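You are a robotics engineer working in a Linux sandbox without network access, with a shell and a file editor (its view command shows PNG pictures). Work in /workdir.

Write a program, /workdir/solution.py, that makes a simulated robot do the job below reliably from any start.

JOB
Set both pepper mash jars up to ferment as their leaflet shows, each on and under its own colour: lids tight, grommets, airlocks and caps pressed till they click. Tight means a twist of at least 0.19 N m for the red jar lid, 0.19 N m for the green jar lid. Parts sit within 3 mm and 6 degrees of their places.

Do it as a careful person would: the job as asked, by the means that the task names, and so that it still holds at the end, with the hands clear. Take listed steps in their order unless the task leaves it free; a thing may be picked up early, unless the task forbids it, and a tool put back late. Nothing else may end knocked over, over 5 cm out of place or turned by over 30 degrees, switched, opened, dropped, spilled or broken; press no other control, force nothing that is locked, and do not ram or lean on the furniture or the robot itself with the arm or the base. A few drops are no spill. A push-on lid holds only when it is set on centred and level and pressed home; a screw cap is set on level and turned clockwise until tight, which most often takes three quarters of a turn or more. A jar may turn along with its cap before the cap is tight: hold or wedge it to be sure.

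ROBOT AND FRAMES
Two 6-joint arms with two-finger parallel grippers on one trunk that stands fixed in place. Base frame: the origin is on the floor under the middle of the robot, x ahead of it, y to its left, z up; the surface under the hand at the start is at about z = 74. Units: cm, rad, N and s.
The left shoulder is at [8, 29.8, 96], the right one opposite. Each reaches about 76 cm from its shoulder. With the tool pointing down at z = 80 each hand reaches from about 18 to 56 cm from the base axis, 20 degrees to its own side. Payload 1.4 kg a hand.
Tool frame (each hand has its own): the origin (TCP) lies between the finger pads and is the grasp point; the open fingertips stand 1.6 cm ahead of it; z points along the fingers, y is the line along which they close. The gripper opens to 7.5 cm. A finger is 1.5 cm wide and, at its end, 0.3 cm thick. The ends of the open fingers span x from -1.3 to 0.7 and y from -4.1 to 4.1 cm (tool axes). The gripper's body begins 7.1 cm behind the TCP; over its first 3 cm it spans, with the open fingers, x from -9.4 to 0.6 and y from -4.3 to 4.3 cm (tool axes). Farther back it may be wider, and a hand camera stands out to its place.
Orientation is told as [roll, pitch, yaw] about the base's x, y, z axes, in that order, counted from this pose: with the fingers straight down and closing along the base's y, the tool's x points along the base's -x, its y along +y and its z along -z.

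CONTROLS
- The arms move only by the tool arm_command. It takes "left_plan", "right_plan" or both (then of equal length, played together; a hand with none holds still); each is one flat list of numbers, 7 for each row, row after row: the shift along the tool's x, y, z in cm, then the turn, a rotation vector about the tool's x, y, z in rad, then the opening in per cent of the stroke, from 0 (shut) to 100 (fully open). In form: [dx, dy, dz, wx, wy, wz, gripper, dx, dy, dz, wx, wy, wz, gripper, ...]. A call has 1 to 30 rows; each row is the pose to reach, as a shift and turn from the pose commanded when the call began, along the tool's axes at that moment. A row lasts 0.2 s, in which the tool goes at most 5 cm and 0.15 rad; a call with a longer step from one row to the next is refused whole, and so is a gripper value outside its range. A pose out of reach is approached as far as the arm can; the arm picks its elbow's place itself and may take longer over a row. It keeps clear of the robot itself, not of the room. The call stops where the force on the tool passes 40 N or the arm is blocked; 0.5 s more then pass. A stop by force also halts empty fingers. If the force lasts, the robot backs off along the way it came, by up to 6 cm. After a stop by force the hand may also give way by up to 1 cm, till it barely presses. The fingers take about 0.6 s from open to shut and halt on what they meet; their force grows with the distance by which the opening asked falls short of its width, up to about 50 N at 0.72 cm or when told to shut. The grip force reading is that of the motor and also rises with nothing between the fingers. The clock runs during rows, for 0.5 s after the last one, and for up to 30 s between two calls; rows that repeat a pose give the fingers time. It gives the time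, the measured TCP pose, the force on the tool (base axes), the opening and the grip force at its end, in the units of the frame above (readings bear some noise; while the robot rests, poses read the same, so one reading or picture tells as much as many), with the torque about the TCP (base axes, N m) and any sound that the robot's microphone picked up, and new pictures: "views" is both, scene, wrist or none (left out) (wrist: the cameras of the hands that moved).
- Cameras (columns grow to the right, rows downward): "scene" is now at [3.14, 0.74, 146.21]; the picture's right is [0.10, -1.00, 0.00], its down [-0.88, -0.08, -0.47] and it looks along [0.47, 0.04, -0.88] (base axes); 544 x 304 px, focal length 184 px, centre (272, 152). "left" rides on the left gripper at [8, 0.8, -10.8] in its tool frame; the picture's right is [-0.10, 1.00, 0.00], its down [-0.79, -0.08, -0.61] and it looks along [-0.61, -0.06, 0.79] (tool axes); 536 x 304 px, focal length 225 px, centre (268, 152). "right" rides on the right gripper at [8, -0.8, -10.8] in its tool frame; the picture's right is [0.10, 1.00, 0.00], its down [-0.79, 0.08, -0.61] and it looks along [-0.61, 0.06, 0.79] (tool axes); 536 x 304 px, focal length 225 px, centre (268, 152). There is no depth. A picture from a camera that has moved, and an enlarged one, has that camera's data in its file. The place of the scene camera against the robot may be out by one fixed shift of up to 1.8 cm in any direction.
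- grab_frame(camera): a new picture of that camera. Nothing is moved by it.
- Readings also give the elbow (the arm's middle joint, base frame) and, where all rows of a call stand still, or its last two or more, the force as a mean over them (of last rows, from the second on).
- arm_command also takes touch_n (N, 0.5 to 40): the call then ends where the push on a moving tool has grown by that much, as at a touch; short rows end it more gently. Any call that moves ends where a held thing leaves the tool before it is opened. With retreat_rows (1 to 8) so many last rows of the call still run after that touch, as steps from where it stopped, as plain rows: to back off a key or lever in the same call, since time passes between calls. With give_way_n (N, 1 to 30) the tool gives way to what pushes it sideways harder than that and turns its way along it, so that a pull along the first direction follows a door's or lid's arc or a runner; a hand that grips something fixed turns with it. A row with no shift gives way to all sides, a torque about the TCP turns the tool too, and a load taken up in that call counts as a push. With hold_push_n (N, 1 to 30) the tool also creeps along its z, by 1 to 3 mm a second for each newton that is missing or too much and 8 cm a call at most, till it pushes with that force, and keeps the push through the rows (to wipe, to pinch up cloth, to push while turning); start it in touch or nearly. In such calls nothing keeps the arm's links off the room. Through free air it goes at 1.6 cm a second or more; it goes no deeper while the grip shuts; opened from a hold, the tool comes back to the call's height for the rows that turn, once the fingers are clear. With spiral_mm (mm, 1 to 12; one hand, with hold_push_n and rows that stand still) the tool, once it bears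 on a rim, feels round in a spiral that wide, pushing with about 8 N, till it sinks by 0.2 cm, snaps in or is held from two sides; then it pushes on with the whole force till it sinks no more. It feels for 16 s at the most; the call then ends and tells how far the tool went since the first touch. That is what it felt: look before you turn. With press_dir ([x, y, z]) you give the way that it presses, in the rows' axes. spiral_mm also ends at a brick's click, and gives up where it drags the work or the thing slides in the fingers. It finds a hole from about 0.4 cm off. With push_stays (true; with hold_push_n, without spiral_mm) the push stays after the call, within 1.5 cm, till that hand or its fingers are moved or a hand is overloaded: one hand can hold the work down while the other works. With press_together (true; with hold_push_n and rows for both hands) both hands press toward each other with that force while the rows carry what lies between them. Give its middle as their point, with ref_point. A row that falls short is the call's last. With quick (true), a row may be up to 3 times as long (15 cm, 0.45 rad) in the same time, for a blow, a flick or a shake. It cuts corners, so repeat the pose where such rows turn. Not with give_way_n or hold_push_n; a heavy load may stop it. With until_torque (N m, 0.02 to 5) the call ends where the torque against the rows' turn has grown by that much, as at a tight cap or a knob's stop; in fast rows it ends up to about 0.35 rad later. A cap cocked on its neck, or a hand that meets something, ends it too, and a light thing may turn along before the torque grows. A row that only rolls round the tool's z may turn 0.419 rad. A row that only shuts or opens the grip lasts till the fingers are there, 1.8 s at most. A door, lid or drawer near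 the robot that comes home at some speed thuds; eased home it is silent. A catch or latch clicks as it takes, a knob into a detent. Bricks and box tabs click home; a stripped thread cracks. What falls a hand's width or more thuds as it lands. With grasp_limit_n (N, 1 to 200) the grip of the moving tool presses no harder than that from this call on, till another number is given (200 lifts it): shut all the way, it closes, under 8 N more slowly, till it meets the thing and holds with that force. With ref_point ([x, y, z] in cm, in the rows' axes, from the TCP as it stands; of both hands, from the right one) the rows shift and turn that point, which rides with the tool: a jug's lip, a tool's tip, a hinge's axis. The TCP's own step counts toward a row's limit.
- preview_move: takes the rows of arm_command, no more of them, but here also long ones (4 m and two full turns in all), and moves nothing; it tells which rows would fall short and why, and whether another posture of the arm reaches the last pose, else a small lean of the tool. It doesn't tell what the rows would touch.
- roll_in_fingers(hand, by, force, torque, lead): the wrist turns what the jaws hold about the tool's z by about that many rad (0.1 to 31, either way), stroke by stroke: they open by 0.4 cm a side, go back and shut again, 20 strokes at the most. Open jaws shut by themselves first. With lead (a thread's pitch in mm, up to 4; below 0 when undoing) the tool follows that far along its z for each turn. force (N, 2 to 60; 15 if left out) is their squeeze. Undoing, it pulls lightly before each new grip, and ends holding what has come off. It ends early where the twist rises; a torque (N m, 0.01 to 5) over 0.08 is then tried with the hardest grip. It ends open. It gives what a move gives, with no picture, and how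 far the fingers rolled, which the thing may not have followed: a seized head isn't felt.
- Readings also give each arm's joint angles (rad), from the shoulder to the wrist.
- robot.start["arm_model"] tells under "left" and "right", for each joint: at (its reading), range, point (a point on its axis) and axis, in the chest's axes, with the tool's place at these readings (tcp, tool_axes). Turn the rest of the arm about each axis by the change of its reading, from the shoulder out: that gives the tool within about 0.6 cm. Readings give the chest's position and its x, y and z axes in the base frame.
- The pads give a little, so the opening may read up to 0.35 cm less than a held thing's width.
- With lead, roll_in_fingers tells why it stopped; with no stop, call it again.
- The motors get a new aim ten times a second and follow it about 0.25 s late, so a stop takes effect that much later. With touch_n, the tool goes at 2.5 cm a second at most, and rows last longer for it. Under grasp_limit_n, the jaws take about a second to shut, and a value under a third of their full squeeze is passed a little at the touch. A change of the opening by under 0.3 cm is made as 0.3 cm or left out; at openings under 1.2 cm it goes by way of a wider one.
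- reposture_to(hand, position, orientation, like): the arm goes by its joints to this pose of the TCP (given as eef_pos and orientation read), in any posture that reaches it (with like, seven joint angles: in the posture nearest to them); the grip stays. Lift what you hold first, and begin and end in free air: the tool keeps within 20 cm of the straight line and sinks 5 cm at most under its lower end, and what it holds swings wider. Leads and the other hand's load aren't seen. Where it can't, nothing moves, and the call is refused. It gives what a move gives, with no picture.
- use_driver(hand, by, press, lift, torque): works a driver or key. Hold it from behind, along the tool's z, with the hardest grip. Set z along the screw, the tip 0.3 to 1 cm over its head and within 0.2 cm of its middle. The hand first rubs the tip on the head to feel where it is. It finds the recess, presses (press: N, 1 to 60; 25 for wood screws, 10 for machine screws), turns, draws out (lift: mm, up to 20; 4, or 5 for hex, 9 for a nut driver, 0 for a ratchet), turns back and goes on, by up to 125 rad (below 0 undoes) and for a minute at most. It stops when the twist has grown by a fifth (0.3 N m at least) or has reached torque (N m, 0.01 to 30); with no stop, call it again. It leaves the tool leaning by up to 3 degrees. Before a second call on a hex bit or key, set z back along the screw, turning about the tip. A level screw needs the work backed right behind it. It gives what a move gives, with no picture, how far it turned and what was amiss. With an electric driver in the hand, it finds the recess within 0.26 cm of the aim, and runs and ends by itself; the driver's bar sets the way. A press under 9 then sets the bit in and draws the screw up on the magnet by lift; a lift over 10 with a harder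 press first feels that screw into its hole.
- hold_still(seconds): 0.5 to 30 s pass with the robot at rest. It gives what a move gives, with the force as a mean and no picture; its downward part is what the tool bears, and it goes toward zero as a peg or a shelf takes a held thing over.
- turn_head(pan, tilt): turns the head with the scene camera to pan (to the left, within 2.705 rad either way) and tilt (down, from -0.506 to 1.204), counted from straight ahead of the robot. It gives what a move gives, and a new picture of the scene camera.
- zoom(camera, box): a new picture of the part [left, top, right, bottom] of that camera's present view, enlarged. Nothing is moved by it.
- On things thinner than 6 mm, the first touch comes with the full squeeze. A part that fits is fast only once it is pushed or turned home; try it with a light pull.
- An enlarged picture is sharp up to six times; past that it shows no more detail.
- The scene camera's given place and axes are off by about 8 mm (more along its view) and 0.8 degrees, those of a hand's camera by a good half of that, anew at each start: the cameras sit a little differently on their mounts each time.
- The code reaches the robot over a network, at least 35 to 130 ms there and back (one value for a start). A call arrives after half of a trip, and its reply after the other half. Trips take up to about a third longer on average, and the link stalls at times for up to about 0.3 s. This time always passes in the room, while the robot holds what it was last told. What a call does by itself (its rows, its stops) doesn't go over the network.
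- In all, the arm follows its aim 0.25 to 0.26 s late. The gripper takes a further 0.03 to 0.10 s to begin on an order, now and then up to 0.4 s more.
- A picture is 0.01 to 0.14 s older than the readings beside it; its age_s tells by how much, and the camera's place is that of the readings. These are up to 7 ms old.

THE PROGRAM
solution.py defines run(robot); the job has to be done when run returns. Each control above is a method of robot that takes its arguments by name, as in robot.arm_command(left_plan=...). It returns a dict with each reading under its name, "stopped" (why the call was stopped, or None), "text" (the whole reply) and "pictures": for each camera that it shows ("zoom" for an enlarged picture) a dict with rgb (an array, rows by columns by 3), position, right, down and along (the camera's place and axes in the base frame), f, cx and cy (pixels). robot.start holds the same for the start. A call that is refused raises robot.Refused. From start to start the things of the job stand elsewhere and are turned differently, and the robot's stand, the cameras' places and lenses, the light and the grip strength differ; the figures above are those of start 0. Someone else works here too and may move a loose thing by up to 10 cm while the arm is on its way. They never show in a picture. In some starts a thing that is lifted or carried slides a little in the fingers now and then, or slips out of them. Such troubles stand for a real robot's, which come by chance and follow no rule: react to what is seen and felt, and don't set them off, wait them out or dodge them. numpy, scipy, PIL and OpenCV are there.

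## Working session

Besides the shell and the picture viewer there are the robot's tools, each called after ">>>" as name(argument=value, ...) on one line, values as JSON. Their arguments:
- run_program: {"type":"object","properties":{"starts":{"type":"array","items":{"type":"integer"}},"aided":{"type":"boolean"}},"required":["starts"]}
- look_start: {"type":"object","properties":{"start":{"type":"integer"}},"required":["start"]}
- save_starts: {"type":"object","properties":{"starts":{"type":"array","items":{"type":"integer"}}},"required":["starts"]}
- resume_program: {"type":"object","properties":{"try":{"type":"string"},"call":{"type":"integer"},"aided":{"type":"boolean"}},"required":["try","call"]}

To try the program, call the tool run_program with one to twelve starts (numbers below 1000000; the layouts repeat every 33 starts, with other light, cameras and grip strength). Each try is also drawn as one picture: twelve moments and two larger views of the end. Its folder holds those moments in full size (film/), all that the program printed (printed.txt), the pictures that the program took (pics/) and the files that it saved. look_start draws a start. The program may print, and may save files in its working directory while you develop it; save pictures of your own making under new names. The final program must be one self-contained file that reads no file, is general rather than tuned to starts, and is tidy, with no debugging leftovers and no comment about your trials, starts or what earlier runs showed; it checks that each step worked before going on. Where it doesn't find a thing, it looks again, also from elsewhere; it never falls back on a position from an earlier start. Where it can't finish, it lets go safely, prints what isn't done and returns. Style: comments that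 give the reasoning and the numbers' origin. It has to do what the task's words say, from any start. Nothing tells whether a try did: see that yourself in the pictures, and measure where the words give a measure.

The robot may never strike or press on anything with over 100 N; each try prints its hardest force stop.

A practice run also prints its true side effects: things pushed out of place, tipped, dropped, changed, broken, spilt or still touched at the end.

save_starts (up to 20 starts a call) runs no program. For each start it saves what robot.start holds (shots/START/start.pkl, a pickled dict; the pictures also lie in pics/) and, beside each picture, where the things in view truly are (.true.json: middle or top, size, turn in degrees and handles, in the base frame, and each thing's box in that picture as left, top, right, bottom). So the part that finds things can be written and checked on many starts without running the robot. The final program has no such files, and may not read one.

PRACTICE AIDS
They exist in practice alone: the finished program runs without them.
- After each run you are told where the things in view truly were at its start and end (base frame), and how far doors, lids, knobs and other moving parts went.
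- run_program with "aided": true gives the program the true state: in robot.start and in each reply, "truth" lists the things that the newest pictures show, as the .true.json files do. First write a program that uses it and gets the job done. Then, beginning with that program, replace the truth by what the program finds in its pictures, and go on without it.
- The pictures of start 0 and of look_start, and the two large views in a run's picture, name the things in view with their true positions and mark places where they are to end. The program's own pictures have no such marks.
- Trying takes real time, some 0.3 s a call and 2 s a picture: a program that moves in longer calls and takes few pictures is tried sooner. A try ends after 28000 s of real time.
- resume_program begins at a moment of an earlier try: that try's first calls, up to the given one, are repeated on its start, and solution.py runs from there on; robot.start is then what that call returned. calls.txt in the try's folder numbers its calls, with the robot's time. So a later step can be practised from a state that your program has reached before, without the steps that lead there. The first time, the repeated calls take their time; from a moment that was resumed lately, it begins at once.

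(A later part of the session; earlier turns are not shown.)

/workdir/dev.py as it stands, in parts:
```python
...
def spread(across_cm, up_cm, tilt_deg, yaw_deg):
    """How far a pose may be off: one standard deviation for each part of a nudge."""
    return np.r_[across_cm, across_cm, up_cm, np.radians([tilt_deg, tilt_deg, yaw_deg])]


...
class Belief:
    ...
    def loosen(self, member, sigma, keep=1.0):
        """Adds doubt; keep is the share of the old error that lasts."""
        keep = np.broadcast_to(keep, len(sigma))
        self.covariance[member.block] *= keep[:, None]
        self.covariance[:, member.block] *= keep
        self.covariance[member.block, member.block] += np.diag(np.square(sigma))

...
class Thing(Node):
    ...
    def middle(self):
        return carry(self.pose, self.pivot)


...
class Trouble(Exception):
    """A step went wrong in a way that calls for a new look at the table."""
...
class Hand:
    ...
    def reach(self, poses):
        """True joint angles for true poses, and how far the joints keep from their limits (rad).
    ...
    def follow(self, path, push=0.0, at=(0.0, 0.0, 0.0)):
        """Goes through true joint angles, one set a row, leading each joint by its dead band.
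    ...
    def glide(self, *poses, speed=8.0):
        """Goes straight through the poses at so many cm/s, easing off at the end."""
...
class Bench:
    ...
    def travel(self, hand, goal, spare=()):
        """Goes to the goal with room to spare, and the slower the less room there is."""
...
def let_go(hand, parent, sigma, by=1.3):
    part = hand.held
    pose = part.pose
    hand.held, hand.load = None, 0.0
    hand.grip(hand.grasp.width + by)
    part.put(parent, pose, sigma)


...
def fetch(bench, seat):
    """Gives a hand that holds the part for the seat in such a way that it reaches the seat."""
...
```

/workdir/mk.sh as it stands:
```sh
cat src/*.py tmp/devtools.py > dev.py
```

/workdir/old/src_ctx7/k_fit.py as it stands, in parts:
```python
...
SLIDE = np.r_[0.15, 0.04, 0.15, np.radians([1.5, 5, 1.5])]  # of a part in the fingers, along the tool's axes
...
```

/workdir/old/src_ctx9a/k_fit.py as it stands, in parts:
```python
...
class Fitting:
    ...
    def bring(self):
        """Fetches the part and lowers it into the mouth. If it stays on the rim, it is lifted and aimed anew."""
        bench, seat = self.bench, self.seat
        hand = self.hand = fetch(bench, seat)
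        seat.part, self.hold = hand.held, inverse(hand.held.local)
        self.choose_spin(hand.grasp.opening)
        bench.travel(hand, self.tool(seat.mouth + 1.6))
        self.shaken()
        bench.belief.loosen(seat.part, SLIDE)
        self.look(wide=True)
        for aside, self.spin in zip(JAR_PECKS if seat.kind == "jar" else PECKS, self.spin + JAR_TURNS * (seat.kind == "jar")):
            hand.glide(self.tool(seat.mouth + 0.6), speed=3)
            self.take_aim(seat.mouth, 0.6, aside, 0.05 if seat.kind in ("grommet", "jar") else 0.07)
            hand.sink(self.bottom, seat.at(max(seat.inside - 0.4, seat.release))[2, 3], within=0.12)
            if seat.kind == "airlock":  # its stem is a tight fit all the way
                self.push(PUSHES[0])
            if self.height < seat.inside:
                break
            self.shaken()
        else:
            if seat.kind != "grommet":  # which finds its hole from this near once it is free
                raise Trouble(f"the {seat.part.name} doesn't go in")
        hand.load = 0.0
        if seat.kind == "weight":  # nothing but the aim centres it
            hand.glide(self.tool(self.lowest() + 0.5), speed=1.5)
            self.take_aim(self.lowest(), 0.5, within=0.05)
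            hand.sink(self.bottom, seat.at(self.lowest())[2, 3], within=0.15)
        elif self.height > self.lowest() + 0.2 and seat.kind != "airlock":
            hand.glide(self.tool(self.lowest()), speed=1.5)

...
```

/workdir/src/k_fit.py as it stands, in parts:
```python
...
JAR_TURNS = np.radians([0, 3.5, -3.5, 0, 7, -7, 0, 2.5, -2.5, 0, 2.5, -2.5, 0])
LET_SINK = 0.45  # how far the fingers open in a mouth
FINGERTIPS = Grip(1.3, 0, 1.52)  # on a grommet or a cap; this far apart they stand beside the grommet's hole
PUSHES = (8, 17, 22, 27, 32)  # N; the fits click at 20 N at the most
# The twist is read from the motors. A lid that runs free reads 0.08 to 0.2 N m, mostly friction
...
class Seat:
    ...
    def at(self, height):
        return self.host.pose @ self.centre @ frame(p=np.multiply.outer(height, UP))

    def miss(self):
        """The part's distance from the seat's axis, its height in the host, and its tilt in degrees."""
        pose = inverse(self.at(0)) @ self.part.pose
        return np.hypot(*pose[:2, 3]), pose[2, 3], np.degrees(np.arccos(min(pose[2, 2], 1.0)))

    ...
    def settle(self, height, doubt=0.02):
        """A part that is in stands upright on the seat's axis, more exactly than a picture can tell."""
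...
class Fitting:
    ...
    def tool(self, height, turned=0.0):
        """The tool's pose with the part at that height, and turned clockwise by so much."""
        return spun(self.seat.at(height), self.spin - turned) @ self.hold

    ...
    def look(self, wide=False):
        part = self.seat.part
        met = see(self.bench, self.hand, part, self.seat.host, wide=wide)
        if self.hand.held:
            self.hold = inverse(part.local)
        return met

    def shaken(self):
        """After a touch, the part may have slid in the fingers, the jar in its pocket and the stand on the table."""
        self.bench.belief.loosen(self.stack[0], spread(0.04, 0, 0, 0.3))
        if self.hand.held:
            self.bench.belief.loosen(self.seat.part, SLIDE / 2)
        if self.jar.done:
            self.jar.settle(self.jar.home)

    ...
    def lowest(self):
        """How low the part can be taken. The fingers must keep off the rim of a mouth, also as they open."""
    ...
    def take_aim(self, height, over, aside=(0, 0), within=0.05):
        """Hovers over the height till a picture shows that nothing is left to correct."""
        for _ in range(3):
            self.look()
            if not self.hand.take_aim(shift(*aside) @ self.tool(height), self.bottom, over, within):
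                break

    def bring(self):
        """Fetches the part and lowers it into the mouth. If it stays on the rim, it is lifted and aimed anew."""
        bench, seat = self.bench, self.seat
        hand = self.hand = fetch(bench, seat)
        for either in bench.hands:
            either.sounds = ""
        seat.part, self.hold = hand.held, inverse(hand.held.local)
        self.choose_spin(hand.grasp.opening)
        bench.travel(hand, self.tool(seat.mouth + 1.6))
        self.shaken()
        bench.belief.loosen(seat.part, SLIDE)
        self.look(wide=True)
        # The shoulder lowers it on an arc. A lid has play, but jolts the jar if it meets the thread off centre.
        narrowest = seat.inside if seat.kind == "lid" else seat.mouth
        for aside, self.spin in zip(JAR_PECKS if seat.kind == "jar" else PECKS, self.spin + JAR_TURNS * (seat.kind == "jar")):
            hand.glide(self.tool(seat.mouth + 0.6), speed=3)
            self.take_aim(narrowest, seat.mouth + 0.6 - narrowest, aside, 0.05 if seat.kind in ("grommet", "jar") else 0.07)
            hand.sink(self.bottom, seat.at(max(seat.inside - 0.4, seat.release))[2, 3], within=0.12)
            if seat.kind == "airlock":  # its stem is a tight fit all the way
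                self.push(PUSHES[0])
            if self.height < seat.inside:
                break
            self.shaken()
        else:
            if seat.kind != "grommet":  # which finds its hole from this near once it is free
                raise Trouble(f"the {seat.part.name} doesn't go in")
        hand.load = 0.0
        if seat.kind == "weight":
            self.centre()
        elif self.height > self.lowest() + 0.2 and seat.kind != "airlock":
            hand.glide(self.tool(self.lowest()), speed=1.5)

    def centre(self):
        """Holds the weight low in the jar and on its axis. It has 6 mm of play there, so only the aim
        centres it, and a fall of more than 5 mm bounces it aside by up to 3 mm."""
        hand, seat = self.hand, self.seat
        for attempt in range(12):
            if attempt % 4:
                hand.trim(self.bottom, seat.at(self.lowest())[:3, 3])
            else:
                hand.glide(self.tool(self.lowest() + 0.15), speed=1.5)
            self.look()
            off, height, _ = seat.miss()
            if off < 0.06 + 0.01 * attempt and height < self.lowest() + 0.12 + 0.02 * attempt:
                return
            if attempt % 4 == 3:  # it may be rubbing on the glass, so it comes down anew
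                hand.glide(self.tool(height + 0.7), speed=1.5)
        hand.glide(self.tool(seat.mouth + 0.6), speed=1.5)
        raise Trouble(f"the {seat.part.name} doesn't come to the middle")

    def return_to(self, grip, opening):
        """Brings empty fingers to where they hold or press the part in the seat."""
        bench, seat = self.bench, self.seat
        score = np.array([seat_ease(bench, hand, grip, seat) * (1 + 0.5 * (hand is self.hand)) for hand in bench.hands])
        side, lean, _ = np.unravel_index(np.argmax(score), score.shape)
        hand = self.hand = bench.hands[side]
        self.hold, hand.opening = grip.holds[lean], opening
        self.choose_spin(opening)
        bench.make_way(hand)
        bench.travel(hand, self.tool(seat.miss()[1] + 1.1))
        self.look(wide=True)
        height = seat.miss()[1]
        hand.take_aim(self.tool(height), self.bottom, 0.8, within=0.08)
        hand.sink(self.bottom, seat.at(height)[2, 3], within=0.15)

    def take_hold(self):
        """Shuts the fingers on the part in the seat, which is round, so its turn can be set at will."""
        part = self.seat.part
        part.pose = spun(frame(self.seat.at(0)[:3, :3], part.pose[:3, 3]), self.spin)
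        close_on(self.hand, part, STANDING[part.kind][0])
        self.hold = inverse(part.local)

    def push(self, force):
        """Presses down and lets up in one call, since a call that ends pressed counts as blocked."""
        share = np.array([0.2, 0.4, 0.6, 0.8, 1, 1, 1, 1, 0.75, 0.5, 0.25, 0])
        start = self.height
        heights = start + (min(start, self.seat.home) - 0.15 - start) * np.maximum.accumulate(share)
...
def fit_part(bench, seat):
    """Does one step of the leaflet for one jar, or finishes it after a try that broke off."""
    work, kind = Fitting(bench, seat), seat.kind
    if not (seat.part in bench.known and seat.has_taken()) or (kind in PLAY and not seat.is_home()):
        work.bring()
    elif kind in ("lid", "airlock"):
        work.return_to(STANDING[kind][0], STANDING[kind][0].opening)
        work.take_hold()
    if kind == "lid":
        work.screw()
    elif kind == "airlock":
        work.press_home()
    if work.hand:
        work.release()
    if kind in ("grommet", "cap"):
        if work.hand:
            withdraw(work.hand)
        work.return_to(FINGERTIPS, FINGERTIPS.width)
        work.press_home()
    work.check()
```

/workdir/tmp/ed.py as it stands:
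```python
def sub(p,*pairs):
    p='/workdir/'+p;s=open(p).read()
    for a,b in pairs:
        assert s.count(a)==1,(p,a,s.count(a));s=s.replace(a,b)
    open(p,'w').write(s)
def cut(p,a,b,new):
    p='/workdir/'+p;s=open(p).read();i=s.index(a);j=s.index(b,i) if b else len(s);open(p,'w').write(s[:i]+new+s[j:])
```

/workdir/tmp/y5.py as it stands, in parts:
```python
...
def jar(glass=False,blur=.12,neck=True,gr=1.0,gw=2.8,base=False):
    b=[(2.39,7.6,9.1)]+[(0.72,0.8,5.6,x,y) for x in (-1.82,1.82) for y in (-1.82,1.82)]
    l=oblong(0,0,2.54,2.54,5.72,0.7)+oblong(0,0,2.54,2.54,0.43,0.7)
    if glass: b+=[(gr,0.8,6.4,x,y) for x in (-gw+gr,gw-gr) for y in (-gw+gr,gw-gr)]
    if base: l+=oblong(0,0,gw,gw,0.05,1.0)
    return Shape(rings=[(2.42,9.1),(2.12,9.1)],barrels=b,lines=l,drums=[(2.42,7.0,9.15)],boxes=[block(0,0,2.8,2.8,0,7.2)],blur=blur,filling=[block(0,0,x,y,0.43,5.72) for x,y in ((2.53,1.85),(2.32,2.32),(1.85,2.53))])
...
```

```bash
cd /workdir && grep -h -A2 "HELD" runs/035_start*/log.txt | cut -c1-170 | head -90
```

```text
  HELD r=0.00 n=1 t332 est [0.02 0.02] z 9.41 tilt 0.5 | true [0.2 0. ] z 9.30 tilt 1/0 yaw -92 -103 #84 met -1.00 -1.00
  FELL t334 est [-0.02  0.  ] z 8.45 tilt 0.0 | true [0. 0.] z 8.40 tilt 0/0 yaw -94 -103 #84 met -1.00 -1.00
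  look t334 est [-0.06  0.01] z 8.48 tilt 0.4 | true [0. 0.] z 8.40 tilt 0/0 yaw -94 -103 #85 met 0.94 0.43
--
  HELD r=0.08 n=10 t362 est [0.1  0.01] z 9.38 tilt 1.1 | true [0.2 0.1] z 9.20 tilt 1/0 yaw -93 -100 #96 met -1.00 -1.00
  FELL t363 est [-0.02 -0.  ] z 8.45 tilt 0.0 | true [0. 0.] z 8.40 tilt 0/0 yaw -94 -101 #96 met -1.00 -1.00
  look t363 est [-0.01 -0.01] z 8.49 tilt 0.4 | true [0. 0.] z 8.40 tilt 0/0 yaw -94 -101 #97 met 0.92 0.30
--
  HELD r=0.12 n=2 t377 est [-0.03  0.09] z 9.48 tilt 1.0 | true [0.1 0.1] z 9.30 tilt 1/0 yaw -91 -96 #101 met -1.00 -1.00
  FELL t379 est [-0.04  0.  ] z 8.45 tilt 0.0 | true [0. 0.] z 8.40 tilt 0/0 yaw -91 -96 #101 met -1.00 -1.00
  look t379 est [-0.04  0.01] z 8.48 tilt 0.4 | true [0. 0.] z 8.40 tilt 0/0 yaw -91 -96 #102 met 0.91 0.34
--
  HELD r=0.16 n=1 t391 est [0.11 0.09] z 9.40 tilt 1.0 | true [0.3 0.1] z 9.20 tilt 1/0 yaw -89 -91 #105 met -1.00 -1.00
  FELL t392 est [-0.02 -0.  ] z 8.45 tilt 0.0 | true [0. 0.] z 8.40 tilt 0/0 yaw -91 -91 #105 met -1.00 -1.00
  look t392 est [-0.01  0.06] z 8.43 tilt 0.4 | true [0. 0.] z 8.40 tilt 0/0 yaw -91 -91 #106 met 0.93 0.49
--
  HELD r=0.22 n=10 t424 est [-0.22  0.09] z 8.60 tilt 1.7 | true [0.  0.1] z 8.40 tilt 1/1 yaw -88 -89 #118 met -1.00 -1.00
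  FELL t425 est [-0.04 -0.01] z 8.45 tilt 0.0 | true [0. 0.] z 8.40 tilt 0/0 yaw -88 -89 #118 met -1.00 -1.00
  look t425 est [-0.04  0.04] z 8.46 tilt 0.3 | true [0. 0.] z 8.40 tilt 0/0 yaw -88 -89 #119 met 0.94 0.43
--
  HELD r=0.00 n=7 t463 est [-0.04 -0.06] z 9.48 tilt 0.3 | true [ 0.1 -0.1] z 9.30 tilt 1/0 yaw -47 -88 #132 met -1.00 -1.00
  FELL t465 est [-0.03 -0.03] z 8.45 tilt 0.0 | true [0. 0.] z 8.40 tilt 0/0 yaw -47 -88 #132 met -1.00 -1.00
  look t465 est [-0.07  0.02] z 8.49 tilt 0.6 | true [0. 0.] z 8.40 tilt 0/0 yaw -47 -88 #133 met 0.91 0.41
--
  HELD r=0.00 n=0 t476 est [-0.   -0.01] z 9.58 tilt 0.3 | true [0.1 0. ] z 9.50 tilt 0/0 yaw -47 -84 #135 met -1.00 -1.00
  FELL t478 est [-0.02 -0.02] z 8.45 tilt 0.0 | true [0. 0.] z 8.40 tilt 0/0 yaw -47 -84 #135 met -1.00 -1.00
  look t478 est [-0.02 -0.01] z 8.45 tilt 0.3 | true [0. 0.] z 8.40 tilt 0/0 yaw -47 -84 #136 met 0.93 0.63
--
  HELD r=0.10 n=2 t492 est [-0.12 -0.05] z 9.35 tilt 0.5 | true [ 0.  -0.1] z 9.20 tilt 0/0 yaw -44 -79 #140 met -1.00 -1.00
  FELL t494 est [-0.03 -0.03] z 8.45 tilt 0.0 | true [0. 0.] z 8.40 tilt 0/0 yaw -44 -79 #140 met -1.00 -1.00
  look t494 est [-0.07 -0.02] z 8.49 tilt 0.4 | true [0. 0.] z 8.40 tilt 0/0 yaw -44 -79 #141 met 0.91 0.43
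--
  HELD r=0.14 n=2 t509 est [-0.1   0.08] z 9.50 tilt 0.2 | true [0.2 0.1] z 9.40 tilt 1/0 yaw -42 -75 #145 met -1.00 -1.00
  FELL t511 est [-0.03 -0.01] z 8.45 tilt 0.0 | true [0. 0.] z 8.40 tilt 0/0 yaw -42 -75 #145 met -1.00 -1.00
  look t511 est [-0.05 -0.  ] z 8.49 tilt 0.7 | true [0. 0.] z 8.40 tilt 0/0 yaw -42 -75 #146 met 0.93 0.53
--
  HELD r=0.30 n=10 t539 est [0.27 0.15] z 9.35 tilt 2.0 | true [0.6 0.2] z 9.10 tilt 2/0 yaw -37 -72 #157 met -1.00 -1.00
  FELL t540 est [-0.01 -0.01] z 8.45 tilt 0.0 | true [0.8 0.3] z 6.90 tilt 28/0 yaw -42 -72 #157 met -1.00 -1.00
TROUBLE the green lid is not where it should be #159 call 649 ['lid_fit', 'look', 'see', 'see']
--
  HELD r=0.00 n=10 t642 est [-0.07 -0.06] z 9.34 tilt 0.3 | true [0.1 0. ] z 9.30 tilt 0/0 yaw -56 -71 #188 met -1.00 -1.00
  FELL t643 est [-0.02 -0.04] z 8.45 tilt 0.0 | true [0.1 0. ] z 8.40 tilt 0/0 yaw -55 -71 #188 met -1.00 -1.00
  look t643 est [-0.08 -0.03] z 8.43 tilt 0.2 | true [0.1 0. ] z 8.40 tilt 0/0 yaw -55 -71 #189 met 0.91 0.57
--
  HELD r=0.00 n=10 t673 est [-0.12 -0.08] z 9.11 tilt 0.6 | true [0. 0.] z 9.00 tilt 1/0 yaw -52 -66 #200 met -1.00 -1.00
  FELL t674 est [-0.02 -0.03] z 8.45 tilt 0.0 | true [0. 0.] z 8.40 tilt 0/0 yaw -51 -66 #200 met -1.00 -1.00
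  look t674 est [-0.05 -0.04] z 8.44 tilt 0.2 | true [0. 0.] z 8.40 tilt 0/0 yaw -51 -66 #201 met 0.91 0.35
--
  HELD r=0.10 n=2 t688 est [-0.08 -0.1 ] z 9.50 tilt 0.6 | true [0. 0.] z 9.40 tilt 1/0 yaw -47 -61 #205 met -1.00 -1.00
  FELL t690 est [-0.01 -0.04] z 8.45 tilt 0.0 | true [0. 0.] z 8.40 tilt 0/0 yaw -51 -61 #205 met -1.00 -1.00
  look t690 est [-0.06 -0.04] z 8.46 tilt 0.3 | true [0. 0.] z 8.40 tilt 0/0 yaw -51 -61 #206 met 0.93 0.34
--
  HELD r=0.14 n=7 t715 est [-0.    0.09] z 9.37 tilt 0.3 | true [0.  0.1] z 9.30 tilt 0/0 yaw -47 -57 #215 met -1.00 -1.00
  FELL t717 est [-0.   -0.01] z 8.45 tilt 0.0 | true [0. 0.] z 8.40 tilt 0/0 yaw -47 -57 #215 met -1.00 -1.00
  look t717 est [-0.01 -0.03] z 8.42 tilt 0.4 | true [0. 0.] z 8.40 tilt 0/0 yaw -47 -57 #216 met 0.89 0.41
--
  HELD r=0.30 n=6 t740 est [-0.26 -0.13] z 9.26 tilt 0.7 | true [-0.2  0. ] z 9.20 tilt 1/0 yaw -47 -59 #224 met -1.00 -1.00
  FELL t742 est [-0.02 -0.02] z 8.45 tilt 0.0 | true [0. 0.] z 8.40 tilt 0/0 yaw -46 -59 #224 met -1.00 -1.00
  look t742 est [-0.06 -0.05] z 8.42 tilt 0.2 | true [0. 0.] z 8.40 tilt 0/0 yaw -46 -59 #225 met 0.90 0.71
--
  HELD r=0.00 n=6 t164 est [ 0.03 -0.  ] z 9.35 tilt 0.4 | true [0.1 0. ] z 9.30 tilt 0/0 yaw 135 -96 #45 met -1.00 -1.00
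  FELL t166 est [ 0.02 -0.  ] z 8.45 tilt 0.0 | true [0. 0.] z 8.40 tilt 0/0 yaw 135 -96 #45 met -1.00 -1.00
  look t166 est [0.03 0.02] z 8.38 tilt 0.4 | true [0. 0.] z 8.40 tilt 0/0 yaw 135 -96 #46 met 0.91 0.61
--
  HELD r=0.08 n=3 t183 est [0.02 0.09] z 9.47 tilt 0.1 | true [0.1 0.1] z 9.50 tilt 1/0 yaw 135 -93 #51 met -1.00 -1.00
  FELL t185 est [0.02 0.01] z 8.45 tilt 0.0 | true [0. 0.] z 8.40 tilt 0/0 yaw 135 -93 #51 met -1.00 -1.00
  look t185 est [0.03 0.08] z 8.35 tilt 0.2 | true [0. 0.] z 8.40 tilt 0/0 yaw 135 -93 #52 met 0.91 0.53
--
  HELD r=0.12 n=7 t209 est [-0.01 -0.06] z 9.58 tilt 1.6 | true [ 0.  -0.1] z 9.50 tilt 1/0 yaw 136 -89 #61 met -1.00 -1.00
  FELL t211 est [ 0.02 -0.  ] z 8.45 tilt 0.0 | true [0. 0.] z 8.40 tilt 0/0 yaw 134 -89 #61 met -1.00 -1.00
  look t211 est [0.06 0.03] z 8.37 tilt 0.3 | true [0. 0.] z 8.40 tilt 0/0 yaw 134 -89 #62 met 0.89 0.48
--
  HELD r=0.16 n=2 t227 est [0.03 0.15] z 9.32 tilt 1.1 | true [0.2 0.2] z 9.20 tilt 1/0 yaw 135 -85 #66 met -1.00 -1.00
  FELL t229 est [0.03 0.02] z 8.45 tilt 0.0 | true [0.2 0.2] z 7.70 tilt 18/0 yaw 135 -85 #66 met -1.00 -1.00
  look t229 est [-0.01  0.04] z 7.55 tilt 0.7 | true [0.2 0.2] z 7.70 tilt 18/0 yaw 135 -85 #67 met 0.45 0.52
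--
  HELD r=0.00 n=0 t181 est [-0.03  0.01] z 9.69 tilt 0.2 | true [0. 0.] z 9.70 tilt 0/0 yaw 103 0 #44 met -1.00 -1.00
  FELL t184 est [ 0.   -0.01] z 8.45 tilt 0.0 | true [0. 0.] z 8.40 tilt 0/0 yaw 103 0 #44 met -1.00 -1.00
  look t184 est [0.02 0.  ] z 8.39 tilt 0.1 | true [0. 0.] z 8.40 tilt 0/0 yaw 103 0 #45 met 0.91 0.71
--
  HELD r=0.08 n=3 t201 est [ 0.03 -0.01] z 9.42 tilt 0.4 | true [0.  0.1] z 9.40 tilt 1/0 yaw 104 3 #50 met -1.00 -1.00
  FELL t203 est [ 0.03 -0.01] z 8.45 tilt 0.0 | true [0. 0.] z 8.40 tilt 0/0 yaw 104 3 #50 met -1.00 -1.00
  look t203 est [ 0.05 -0.01] z 8.40 tilt 0.2 | true [0. 0.] z 8.40 tilt 0/0 yaw 104 3 #51 met 0.92 0.59
--
  HELD r=0.12 n=2 t217 est [-0.04  0.13] z 9.28 tilt 0.7 | true [0.  0.2] z 9.20 tilt 1/0 yaw 108 7 #55 met -1.00 -1.00
  FELL t219 est [ 0.01 -0.02] z 8.45 tilt 0.0 | true [0. 0.] z 8.40 tilt 0/0 yaw 109 7 #55 met -1.00 -1.00
  look t219 est [0.01 0.01] z 8.42 tilt 0.5 | true [0. 0.] z 8.40 tilt 0/0 yaw 109 7 #56 met 0.96 0.57
--
  HELD r=0.16 n=1 t233 est [0.11 0.05] z 9.67 tilt 0.5 | true [0.1 0.2] z 9.60 tilt 1/0 yaw 109 10 #59 met -1.00 -1.00
  FELL t235 est [ 0.03 -0.01] z 8.45 tilt 0.0 | true [0. 0.] z 8.40 tilt 0/0 yaw 109 10 #59 met -1.00 -1.00
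```

```bash
cd /workdir && cat src/e_vision.py | sed -n 1,309p
```

```text
# ---------------------------------------------------------------------------
# Fitting known shapes to pictures by their edges
# ---------------------------------------------------------------------------

PINCH = np.array([0.15, 0.0, 1.15])  # the point of the tool that goes on a part's axis
SLIDE = np.r_[0.15, 0.04, 0.15, np.radians([1.5, 5, 1.5])]  # doubt of a carried part, along the tool's axes


def camera_pose(picture):
    axes = np.c_[picture["right"], picture["down"], picture["along"]]
    return frame(Rotation.from_matrix(axes).as_matrix(), picture["position"])


class View:
    """A picture and its camera, whose pose is the filter's and not the one that is told."""

    def __init__(self, picture, camera, covers=()):
        self.rgb, self.camera, self.f = picture["rgb"], camera, float(picture["f"])
        self.centre = np.array([picture["cx"], picture["cy"]]) - 0.5  # of pixel middles
        self.height, self.width = self.rgb.shape[:2]
        self.smooth = cv2.GaussianBlur(self.rgb.astype(np.float32), (0, 0), 0.8)
        self.covered = np.zeros((self.height, self.width), np.uint8)  # by the robot itself
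        for corners in covers:
            pixels = np.clip(self.project(corners), -20000, 20000).astype(np.int32)
            cv2.fillConvexPoly(self.covered, cv2.convexHull(pixels), 1)

    @property
    def eye(self):
        return self.camera.pose[:3, 3]

    def project(self, points):
        local = carry(inverse(self.camera.pose), points)
        return self.centre + self.f * local[..., :2] / np.maximum(local[..., 2:], 0.5)

    def depth(self, points):
        pose = self.camera.pose
        return (np.asarray(points) - pose[:3, 3]) @ pose[:3, 2]

    def scale(self, thing):
        """Pixels to a cm at the thing."""
        return self.f / max(self.depth(thing.middle), 3.0)

    def inside(self, pixels, border=2):
        return ((pixels > border) & (pixels < (self.width - 1 - border, self.height - 1 - border))).all(-1)

    def sample(self, pixels, image=None):
        pixels = np.asarray(pixels, np.float32)
        return cv2.remap(self.smooth if image is None else image, pixels[..., 0], pixels[..., 1],
                         cv2.INTER_LINEAR, borderMode=cv2.BORDER_REPLICATE)

    def on_plane(self, pixels, height):
        """Where the rays of the pixels meet a level plane."""
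        pixels = np.asarray(pixels, float)
        rays = np.concatenate([(pixels - self.centre) / self.f, np.ones(pixels.shape[:-1] + (1,))], -1)
        rays = rays @ self.camera.pose[:3, :3].T
        return self.eye + rays * (height - self.eye[2]) / np.minimum(rays[..., 2:], -1e-3)


def outline(shape, eye, step):
    """Points on the shape's edges about step apart, and their tangents; all in its own frame."""
    points, tangents = [], []
    lines = list(shape.lines)
    for radius, z in shape.rings:
        count = int(np.clip(2 * np.pi * radius / step, 10, 90))
        a = np.arange(count) * 2 * np.pi / count
        points.append(np.c_[radius * np.cos(a), radius * np.sin(a), np.full(count, z)])
        tangents.append(np.c_[-np.sin(a), np.cos(a), np.zeros(count)])
    for (r0, z0), (r1, z1), (x, y) in shape.cones:
        away, radius = np.hypot(eye[0] - x, eye[1] - y), r0 + (r1 - r0) * (eye[2] - z0) / (z1 - z0)
        if away > 1.2 * abs(radius):
            for a in np.arctan2(eye[1] - y, eye[0] - x) + np.array([-1, 1]) * np.arccos(radius / away):
                lines.append(np.array([(x + r * np.cos(a), y + r * np.sin(a), z) for r, z in ((r0, z0), (r1, z1))]))
    for a, b in lines:
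        count = int(np.clip(np.linalg.norm(b - a) / step, 1, 40))
        points.append(a + (b - a) * ((np.arange(count) + 0.5) / count)[:, None])
        tangents.append(np.tile(unit(b - a), (count, 1)))
    return np.concatenate(points), np.concatenate(tangents)


def hidden(points, eye, thing):
    """Which of the points the thing hides from the eye."""
    skin = 0.03  # solids are shrunk by this, so that they don't hide their own edges
    back = inverse(thing.pose)
    p = carry(back, points)
    d = carry(back, eye) - p
    d = np.where(np.abs(d) < 1e-9, 1e-9, d)
    result = np.zeros(len(p), bool)
    drums, boxes = thing.shape.opaque
    for low, high in boxes:
        a, b = (low + skin - p) / d, (high - skin - p) / d
        result |= np.maximum(np.minimum(a, b).max(1), 0) < np.minimum(np.maximum(a, b).min(1), 1)
    flat = d[:, 0] ** 2 + d[:, 1] ** 2
    nearest = -(p[:, 0] * d[:, 0] + p[:, 1] * d[:, 1]) / flat
    miss = p[:, 0] ** 2 + p[:, 1] ** 2 - nearest ** 2 * flat
    for radius, z0, z1 in drums:
        half = np.sqrt(np.maximum((radius - skin) ** 2 - miss, 0) / flat)
        a, b = (z0 + skin - p[:, 2]) / d[:, 2], (z1 - skin - p[:, 2]) / d[:, 2]
        result |= (np.maximum(np.maximum(np.minimum(a, b), nearest - half), 0)
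                   < np.minimum(np.minimum(np.maximum(a, b), nearest + half), 1))
    return result


def visible_edges(view, thing, others, step, border=2):
    """Points on the edges of the thing that the view shows (own frame), and their tangents."""
    eye, pose, middle = view.eye, thing.pose, thing.middle
    depth = view.depth(middle)
    reach = view.f * thing.shape.size / max(depth - thing.shape.size, 1.0)
    if depth < 3 or not view.inside(view.project(middle), border - reach):
        return np.zeros((0, 3)), np.zeros((0, 3))
    local, tangents = outline(thing.shape, carry(inverse(pose), eye), step)
    points = carry(pose, local)
    pixels = view.project(points)
    keep = view.inside(pixels, border) & (view.depth(points) > 2) & ~hidden(points, eye, thing)
    if "finger" not in thing.kind:
        keep &= view.sample(pixels[None], view.covered)[0] == 0
    sight = unit(middle - eye)
    for other in others:
        offset = other.middle - eye
        near = np.linalg.norm(offset - (offset @ sight) * sight) < other.shape.size + thing.shape.size
        if other is not thing and near:
            keep &= ~hidden(points, eye, other)
    return local[keep], tangents[keep]


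def across(view, pose, local, tangents):
    """Edge points in the base frame, their pixels, and the edges' unit normals in the picture."""
    points = carry(pose, local)
    pixels = view.project(points)
    along = unit(view.project(carry(pose, local + 0.01 * tangents)) - pixels)
    return points, pixels, np.c_[-along[:, 1], along[:, 0]]


def contrast(step, level):
    """Strength of a colour step. A change of hue counts more than one of brightness,
    which shadows make as well; dividing by the level evens out the light."""
    bright = (step * unit(level + 4.0)).sum(-1)
    hue = np.maximum((step ** 2).sum(-1) - bright ** 2, 0)
    return np.sqrt(bright ** 2 + 6.0 * hue) / (np.linalg.norm(level, axis=-1) + 25.0)


def find_edges(view, pixels, normals, window):
    """For each point the offset of the best edge within about window pixels, and a weight."""
    stride = max(0.5, window / 8)
    reach = int(np.ceil(1.5 * window / stride))
    offsets = np.arange(-reach - 1, reach + 2) * stride
    line = pixels[:, None] + offsets[:, None] * normals[:, None]
    sideways = 1.5 * max(stride, 1.0) * np.c_[normals[:, 1], -normals[:, 0]][:, None]
    colours = sum(view.sample(line + s * sideways) for s in (-1, 0, 1)) / 3
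    strength = contrast((colours[:, 2:] - colours[:, :-2]) / min(stride, 1.0),
                        (colours[:, 2:] + colours[:, :-2]) / 2)
    offsets, before, here, after = offsets[2:-2], strength[:, :-2], strength[:, 1:-1], strength[:, 2:]
    peaks = np.where((here >= before) & (here > after), here, 0)
    best = np.argmax(np.sqrt(peaks) * np.exp(-0.5 * (offsets / window) ** 2), 1)
    rows = np.arange(len(best))
    a, b, c, peak = before[rows, best], here[rows, best], after[rows, best], peaks[rows, best]
    found = offsets[best] + stride * np.clip(0.5 * (a - c) / np.minimum(a - 2 * b + c, -1e-9), -1, 1)
    return found, peak ** 2 / (peak ** 2 + 0.06 ** 2)  # grain alone gives about 0.02


def edge_field(view, grid, shrink):
    """For a grid of pixels, shrink apart: (cos 2a, sin 2a) of each edge normal a, 0 off edges."""
    taps = [(0, 0)] if shrink < 1.3 else 0.4 * shrink * np.array([(-1, -1), (-1, 1), (1, -1), (1, 1)])
    image = sum(view.sample(grid + tap) for tap in taps) / len(taps)
    dx, dy = (cv2.Sobel(image, cv2.CV_32F, *order, scale=0.25) for order in ((1, 0), (0, 1)))
    xx, yy, diagonal = (contrast(step, image) ** 2 for step in (dx, dy, dx + dy))
    field = np.dstack([xx - yy, diagonal - xx - yy]) / (xx + yy + 0.06 ** 2)[..., None]
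    return cv2.GaussianBlur((field * view.inside(grid, 0)[..., None]).astype(np.float32), (0, 0), 0.8)


def search(view, thing, others, reach, poses=None, patches=()):
    """Slides the thing's outline over the picture, by up to reach cm, for each of the poses.

    Gives the best share of matching edges, its pose and its shift in pixels. A patch is a map
    of how well the pixels suit one of the thing's colours, the points that have this colour,
    and the share of the score that is left if they don't show it.
    """
    start, per_cm = thing.local, view.scale(thing)
    best = (0.0, thing.pose, np.zeros(2))
    shrink = max(1.0, per_cm * thing.shape.size / 70, per_cm / 11)
    slide = int(np.ceil(reach * per_cm / shrink))
    templates = []
    for pose in [thing.pose] if poses is None else poses:
        thing.pose = pose
        local, tangents = visible_edges(view, thing, others, 2.5 * shrink / per_cm)
        if len(local) >= 10:
            templates.append((pose,) + across(view, pose, local, tangents)[1:])
    thing.local = start
    if not templates:
        return best
    everywhere = np.concatenate([pixels for _, pixels, _ in templates])
    middle = (everywhere.min(0) + everywhere.max(0)) / 2
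    half = int(np.abs(everywhere - middle).max() / shrink) + 1
    grid = middle + shrink * np.stack(np.meshgrid(*[np.arange(-half - slide, half + slide + 1)] * 2), -1)
    field = edge_field(view, grid, shrink)
    patches = [(view.sample(grid, likeness), points, rest) for likeness, points, rest in patches]
    far = np.hypot(*np.meshgrid(*[np.arange(-slide, slide + 1)] * 2)) / slide
    for pose, pixels, normals in templates:
        columns, rows = np.rint((pixels - middle) / shrink).astype(int).T + half
        stamp = np.zeros((2 * half + 1, 2 * half + 1, 2), np.float32)
        doubled = np.c_[normals[:, 0] ** 2 - normals[:, 1] ** 2, 2 * normals[:, 0] * normals[:, 1]]
        np.add.at(stamp, (rows, columns), doubled / len(pixels))
        score = cv2.matchTemplate(field, stamp, cv2.TM_CCORR) - 0.05 * far ** 2
        for likeness, points, rest in patches:
            spots = np.clip(np.rint((view.project(carry(pose, points)) - middle) / shrink).astype(int) + half, 0, 2 * half)
            fill = sum(likeness[y:y + len(score), x:x + len(score)] for x, y in spots) / len(spots)
            score *= np.minimum(rest + fill / 0.35, 1)
        row, column = np.unravel_index(np.argmax(score), score.shape)
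        if score[row, column] > best[0]:
            best = (float(score[row, column]), pose, shrink * (np.array([column, row]) - slide))
    return best


def edge_slopes(view, thing, points, normals):
    """How many pixels edge points move along their normals for a step of the filter's state."""
    pose = view.camera.pose
    local = carry(inverse(pose), points)
    depth = local[:, 2:]
    pull = view.f / depth * np.c_[normals, -(normals * local[:, :2]).sum(1, keepdims=True) / depth] @ pose[:3, :3].T
    return np.c_[pull, np.cross(points, pull)] @ (thing.slopes() - view.camera.slopes())


def best_views(views, thing, scenery):
    """Of each camera the picture that shows the thing best, with the edges that it shows."""
    for camera in dict.fromkeys(view.camera for view in views):
        own = [view for view in views if view.camera is camera]
        view = max(own, key=lambda view: len(visible_edges(view, thing, scenery, 0.3)[0]) * view.f ** 0.4)
        local, tangents = visible_edges(view, thing, scenery, max(0.12, 4.0 / view.scale(thing)))
        if len(local) >= 10 and view.scale(thing) * thing.shape.size > 6:
            yield view, local, tangents


MATCH = 0.25  # share of matching edges from which a search counts as a find; bare table gives 0.1


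def fit(views, things, scenery, focus=None):
    """Corrects the belief by pictures of one moment. Things out of focus have little say.

    Gives for each thing in view and each camera the share of its edges that were met, 0 if it isn't there.
    """
    met, sights = {}, []
    for thing in things:
        for view, local, tangents in best_views(views, thing, scenery):
            if "finger" not in thing.kind or thing.parent is view.camera.parent:
                met.setdefault(thing, {})[view.camera] = 0.0
                reach = np.clip(0.3 + 3.5 * thing.doubt(view.camera), 0.5, 4.0)
                score, _, slide = search(view, thing, scenery, reach)
                if score > MATCH:
                    sights.append((thing, view, local, tangents, across(view, thing.pose, local, tangents)[1] + slide, reach))

    def rounds():
        # First the finds of the search are brought to agree, then each edge is looked for,
        # ever more narrowly. Neighbouring points err alike, so a thing counts as 20 at most.
        for rough, width in [(True, 1.0), (True, 0.4), (True, 0.15)] + [(False, w) for w in (0.25, 0.15, 0.1, 0.06, 0.05)]:
            parts = []
            for thing, view, local, tangents, searched, reach in sights:
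                per_cm = view.scale(thing)
                points, pixels, normals = across(view, thing.pose, local, tangents)
                if rough:
                    window = 2 * max(width * reach, 0.3) * per_cm
                    found, weight, noise = ((searched - pixels) * normals).sum(1), np.ones(len(local)), 0.3 * per_cm
                else:
                    window = max(width * per_cm, 1.2)
                    found, weight = find_edges(view, pixels, normals, window)
                    noise = np.hypot(max(0.45, 0.35 * window), thing.shape.blur * per_cm)
                    met[thing][view.camera] = np.mean(weight * (np.abs(found) < max(1.0, 0.05 * per_cm)))
                say = min(1.0, 20 / len(local)) * (1.0 if focus is None or thing in focus else 0.15)
                parts.append((edge_slopes(view, thing, points, normals), found,
                              say * weight / noise ** 2, np.full(len(local), 0.6 * window)))
            yield [np.concatenate(column) for column in zip(*parts)]

    if sights:
        views[0].camera.belief.absorb(rounds())
    return {thing: np.array(list(shares.values())) for thing, shares in met.items()}


def slide_scores(view, part, slides):
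    """How well the picture suits a held part after each of the slides between the pads."""
    eye, start, scores = view.eye, part.local, np.zeros(len(slides))
    shrink = max(1.0, view.scale(part) / 8)
    grid = shrink * np.stack(np.meshgrid(np.arange(view.width / shrink), np.arange(view.height / shrink)), -1)
    shown = view.inside(grid) & (view.sample(grid, view.covered) == 0)
    field = np.dstack([edge_field(view, grid, shrink) * shown[..., None], shown]).astype(np.float32)
    for angle in np.unique(slides[:, 4]):
        part.local, rows = nudged(start, np.r_[0, 0, 0, 0, angle, 0], PINCH), slides[:, 4] == angle
        local, tangents = outline(part.shape, carry(inverse(part.pose), eye), 0.25)
        keep = ~hidden(carry(part.pose, local), eye, part)
        points, _, normals = across(view, part.pose, local[keep], tangents[keep])
        pixels = view.project(points + (slides[rows, :3] @ part.parent.pose[:3, :3].T)[:, None])
        cosine, sine, there = np.moveaxis(view.sample(pixels / shrink, field), -1, 0)
        match = cosine * (normals[:, 0] ** 2 - normals[:, 1] ** 2) + sine * 2 * normals[:, 0] * normals[:, 1]
        scores[rows] = match.sum(1) / (there.sum(1) + 0.15 * len(points))
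    part.local = start
    return scores


def follow_slide(views, part):
    """A held part may slide and swing farther than fit() searches, so all such poses are tried.

    Tells whether one is taken. By chance a wrong one scores up to twice as high as the right one.
    """
    steps, angles = np.arange(-2.55, 2.6, 0.15), np.radians(np.arange(-48, 49, 6))
    slides = np.stack(np.meshgrid(steps, [0], steps, [0], angles, [0]), -1).reshape(-1, 6)
    scores = sum(slide_scores(view, part, slides) for view in views)
    if scores.max() < 2 * scores[np.linalg.norm(slides * [1, 1, 1, 3, 3, 3], axis=1) < 0.5].max() + 0.15:
        return False
    part.put(part.parent, part.parent.pose @ nudged(part.local, slides[np.argmax(scores)], PINCH), 1.5 * SLIDE)
    return True
```

```bash
cd /workdir && cat > tmp/x.py <<'EOF'
from ed import *
sub('src/k_fit.py',
('''LET_SINK = 0.45  # how far the fingers open in a mouth
''','''LET_SINK = 0.45  # how far the fingers open in a mouth
ON_THREAD = 8.42  # the height of a lid that lies loose on its jar
'''),
('''        """Fetches the part and lowers it into the mouth. If it stays on the rim, it is lifted and aimed anew."""
        bench, seat = self.bench, self.seat
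        hand = self.hand = fetch(bench, seat)
''','''        """Fetches the part and holds it over its seat."""
        bench, seat = self.bench, self.seat
        hand = self.hand = fetch(bench, seat)
'''),
('''        bench.travel(hand, self.tool(seat.mouth + 1.6))
        self.shaken()
        bench.belief.loosen(seat.part, SLIDE)
        self.look(wide=True)
        # The shoulder lowers it on an arc. A lid has play, but jolts the jar if it meets the thread off centre.
        narrowest = seat.inside if seat.kind == "lid" else seat.mouth
''','''        bench.travel(hand, self.tool(seat.mouth + 1.6))
        self.shaken()
        bench.belief.loosen(seat.part, SLIDE)
        self.look(wide=True)

    def lower(self):
        """Lowers the part into the mouth. If it stays on the rim, it is lifted and aimed anew."""
        hand, seat = self.hand, self.seat
'''),
('''self.take_aim(narrowest, seat.mouth + 0.6 - narrowest, aside,''','''self.take_aim(seat.mouth, 0.6, aside,'''),
('''        if seat.kind == "weight":
            self.centre()
''','''        if seat.kind == "weight":  # with 6 mm of play only the aim centres it, and a fall of over 5 mm bounces it aside
            self.centre(self.lowest())
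'''),
('''    def centre(self):
        """Holds the weight low in the jar and on its axis. It has 6 mm of play there, so only the aim
        centres it, and a fall of more than 5 mm bounces it aside by up to 3 mm."""
        hand, seat = self.hand, self.seat
''','''    def centre(self, goal):
        """Holds the part on the seat's axis, no higher than the goal."""
        hand, seat = self.hand, self.seat
'''),
('seat.at(self.lowest())[:3, 3])','seat.at(goal)[:3, 3])'),
('self.tool(self.lowest() + 0.15), speed=1.5)','self.tool(goal + 0.15), speed=1.5)'),
('height < self.lowest() + 0.12 + 0.02','height < goal + 0.12 + 0.02'),
('''        raise Trouble(f"the {seat.part.name} doesn't come to the middle")
''','''        raise Trouble(f"the {seat.part.name} doesn't come to the middle")

    def set_on(self):
        """Lets the lid slip over the neck from just above the rim, and takes hold of it again.

        It centres itself from 2 mm off. A held lid would drag the jar to and fro in its pocket,
        which shakes the weight out of the middle.
        """
        hand, seat, belief = self.hand, self.seat, self.bench.belief
        for _ in range(3):
            self.centre(seat.mouth + 0.4)
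            let_go(hand, seat.host, np.zeros(6), by=2)
            seat.settle(ON_THREAD, doubt=0.3)
            belief.loosen(seat.part, spread(0.1, 0, 3, 0))
            self.shaken()
            met = self.bench.look(hand, seat.part, seat.host)
            level = met.get(seat.part, 1.0) > 0.5 and abs(seat.miss()[1] - ON_THREAD) < 0.4
            seat.settle(ON_THREAD, doubt=0.1)
            hand.follow(hand.reach(self.tool(np.linspace(self.height, ON_THREAD, 3)))[0])
            self.take_hold()
            if level:
                return
            hand.glide(self.tool(seat.mouth + 1.6), speed=2)
            self.shaken()
            belief.loosen(seat.part, 2 * SLIDE)
            self.look(wide=True)
        raise Trouble(f"the {seat.part.name} doesn't sit level")
'''),
('''        work.bring()
    elif''','''        work.bring()
        if kind == "lid":
            work.set_on()
        else:
            work.lower()
    elif'''),
)
EOF
cd tmp && cp ../tmp/ed.py . 2>/dev/null; cd .. && PYTHONPATH=tmp python3 tmp/x.py && sh mk.sh && cat > tmp/v2.py <<'EOF'
def V(**k):
    s=jar(**k)
    def f(j): j.shape=s
    return f
VAR={'blur.05':V(blur=.05),'blur.03':V(blur=.03),'base.05':V(blur=.05,base=True),'gl+base.05':V(glass=True,base=True,blur=.05),'gl+base.03':V(glass=True,base=True,blur=.03)}
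EOF
time ./py tmp/y5.py tmp/v2.py 1
```

```text
held red 41
   prior        xy rms 0.28 p90 0.43 z 0.01±0.09 yaw rms 4.7 p90 7.2 met 0.00
   blur.05      xy rms 0.12 p90 0.20 z 0.09±0.08 yaw rms 2.8 p90 4.1 met 0.70
   blur.03      xy rms 0.13 p90 0.20 z 0.10±0.08 yaw rms 2.2 p90 3.4 met 0.71
   base.05      xy rms 0.12 p90 0.21 z 0.08±0.08 yaw rms 2.5 p90 3.3 met 0.72
   gl+base.05   xy rms 0.11 p90 0.18 z 0.07±0.06 yaw rms 2.8 p90 3.3 met 0.61
   gl+base.03   xy rms 0.11 p90 0.18 z 0.08±0.07 yaw rms 2.7 p90 3.2 met 0.61
held green 40
   prior        xy rms 0.32 p90 0.45 z 0.00±0.11 yaw rms 3.7 p90 6.1 met 0.00
   blur.05      xy rms 0.15 p90 0.21 z 0.10±0.09 yaw rms 2.2 p90 3.6 met 0.66
   blur.03      xy rms 0.15 p90 0.21 z 0.10±0.10 yaw rms 1.8 p90 2.7 met 0.68
   base.05      xy rms 0.14 p90 0.21 z 0.09±0.09 yaw rms 1.8 p90 2.6 met 0.68
   gl+base.05   xy rms 0.15 p90 0.21 z 0.09±0.08 yaw rms 2.2 p90 3.4 met 0.59
   gl+base.03   xy rms 0.14 p90 0.22 z 0.10±0.09 yaw rms 2.0 p90 3.4 met 0.60
loose red 47
   prior         yaw rms 3.8 p90 6.2 met 0.00
   blur.05       yaw rms 2.4 p90 3.9 met 0.55
   blur.03       yaw rms 2.2 p90 3.6 met 0.57
   base.05       yaw rms 2.3 p90 3.5 met 0.56
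   gl+base.05    yaw rms 2.3 p90 3.7 met 0.54
   gl+base.03    yaw rms 1.9 p90 3.3 met 0.55
loose green 41
   prior         yaw rms 4.0 p90 6.7 met 0.00
   blur.05       yaw rms 2.4 p90 4.6 met 0.58
   blur.03       yaw rms 2.1 p90 3.6 met 0.61
   base.05       yaw rms 2.4 p90 5.1 met 0.57
   gl+base.05    yaw rms 2.1 p90 3.0 met 0.54
   gl+base.03    yaw rms 1.8 p90 2.6 met 0.57
real	2m37.452s
user	5m8.732s
sys	0m1.343s
```

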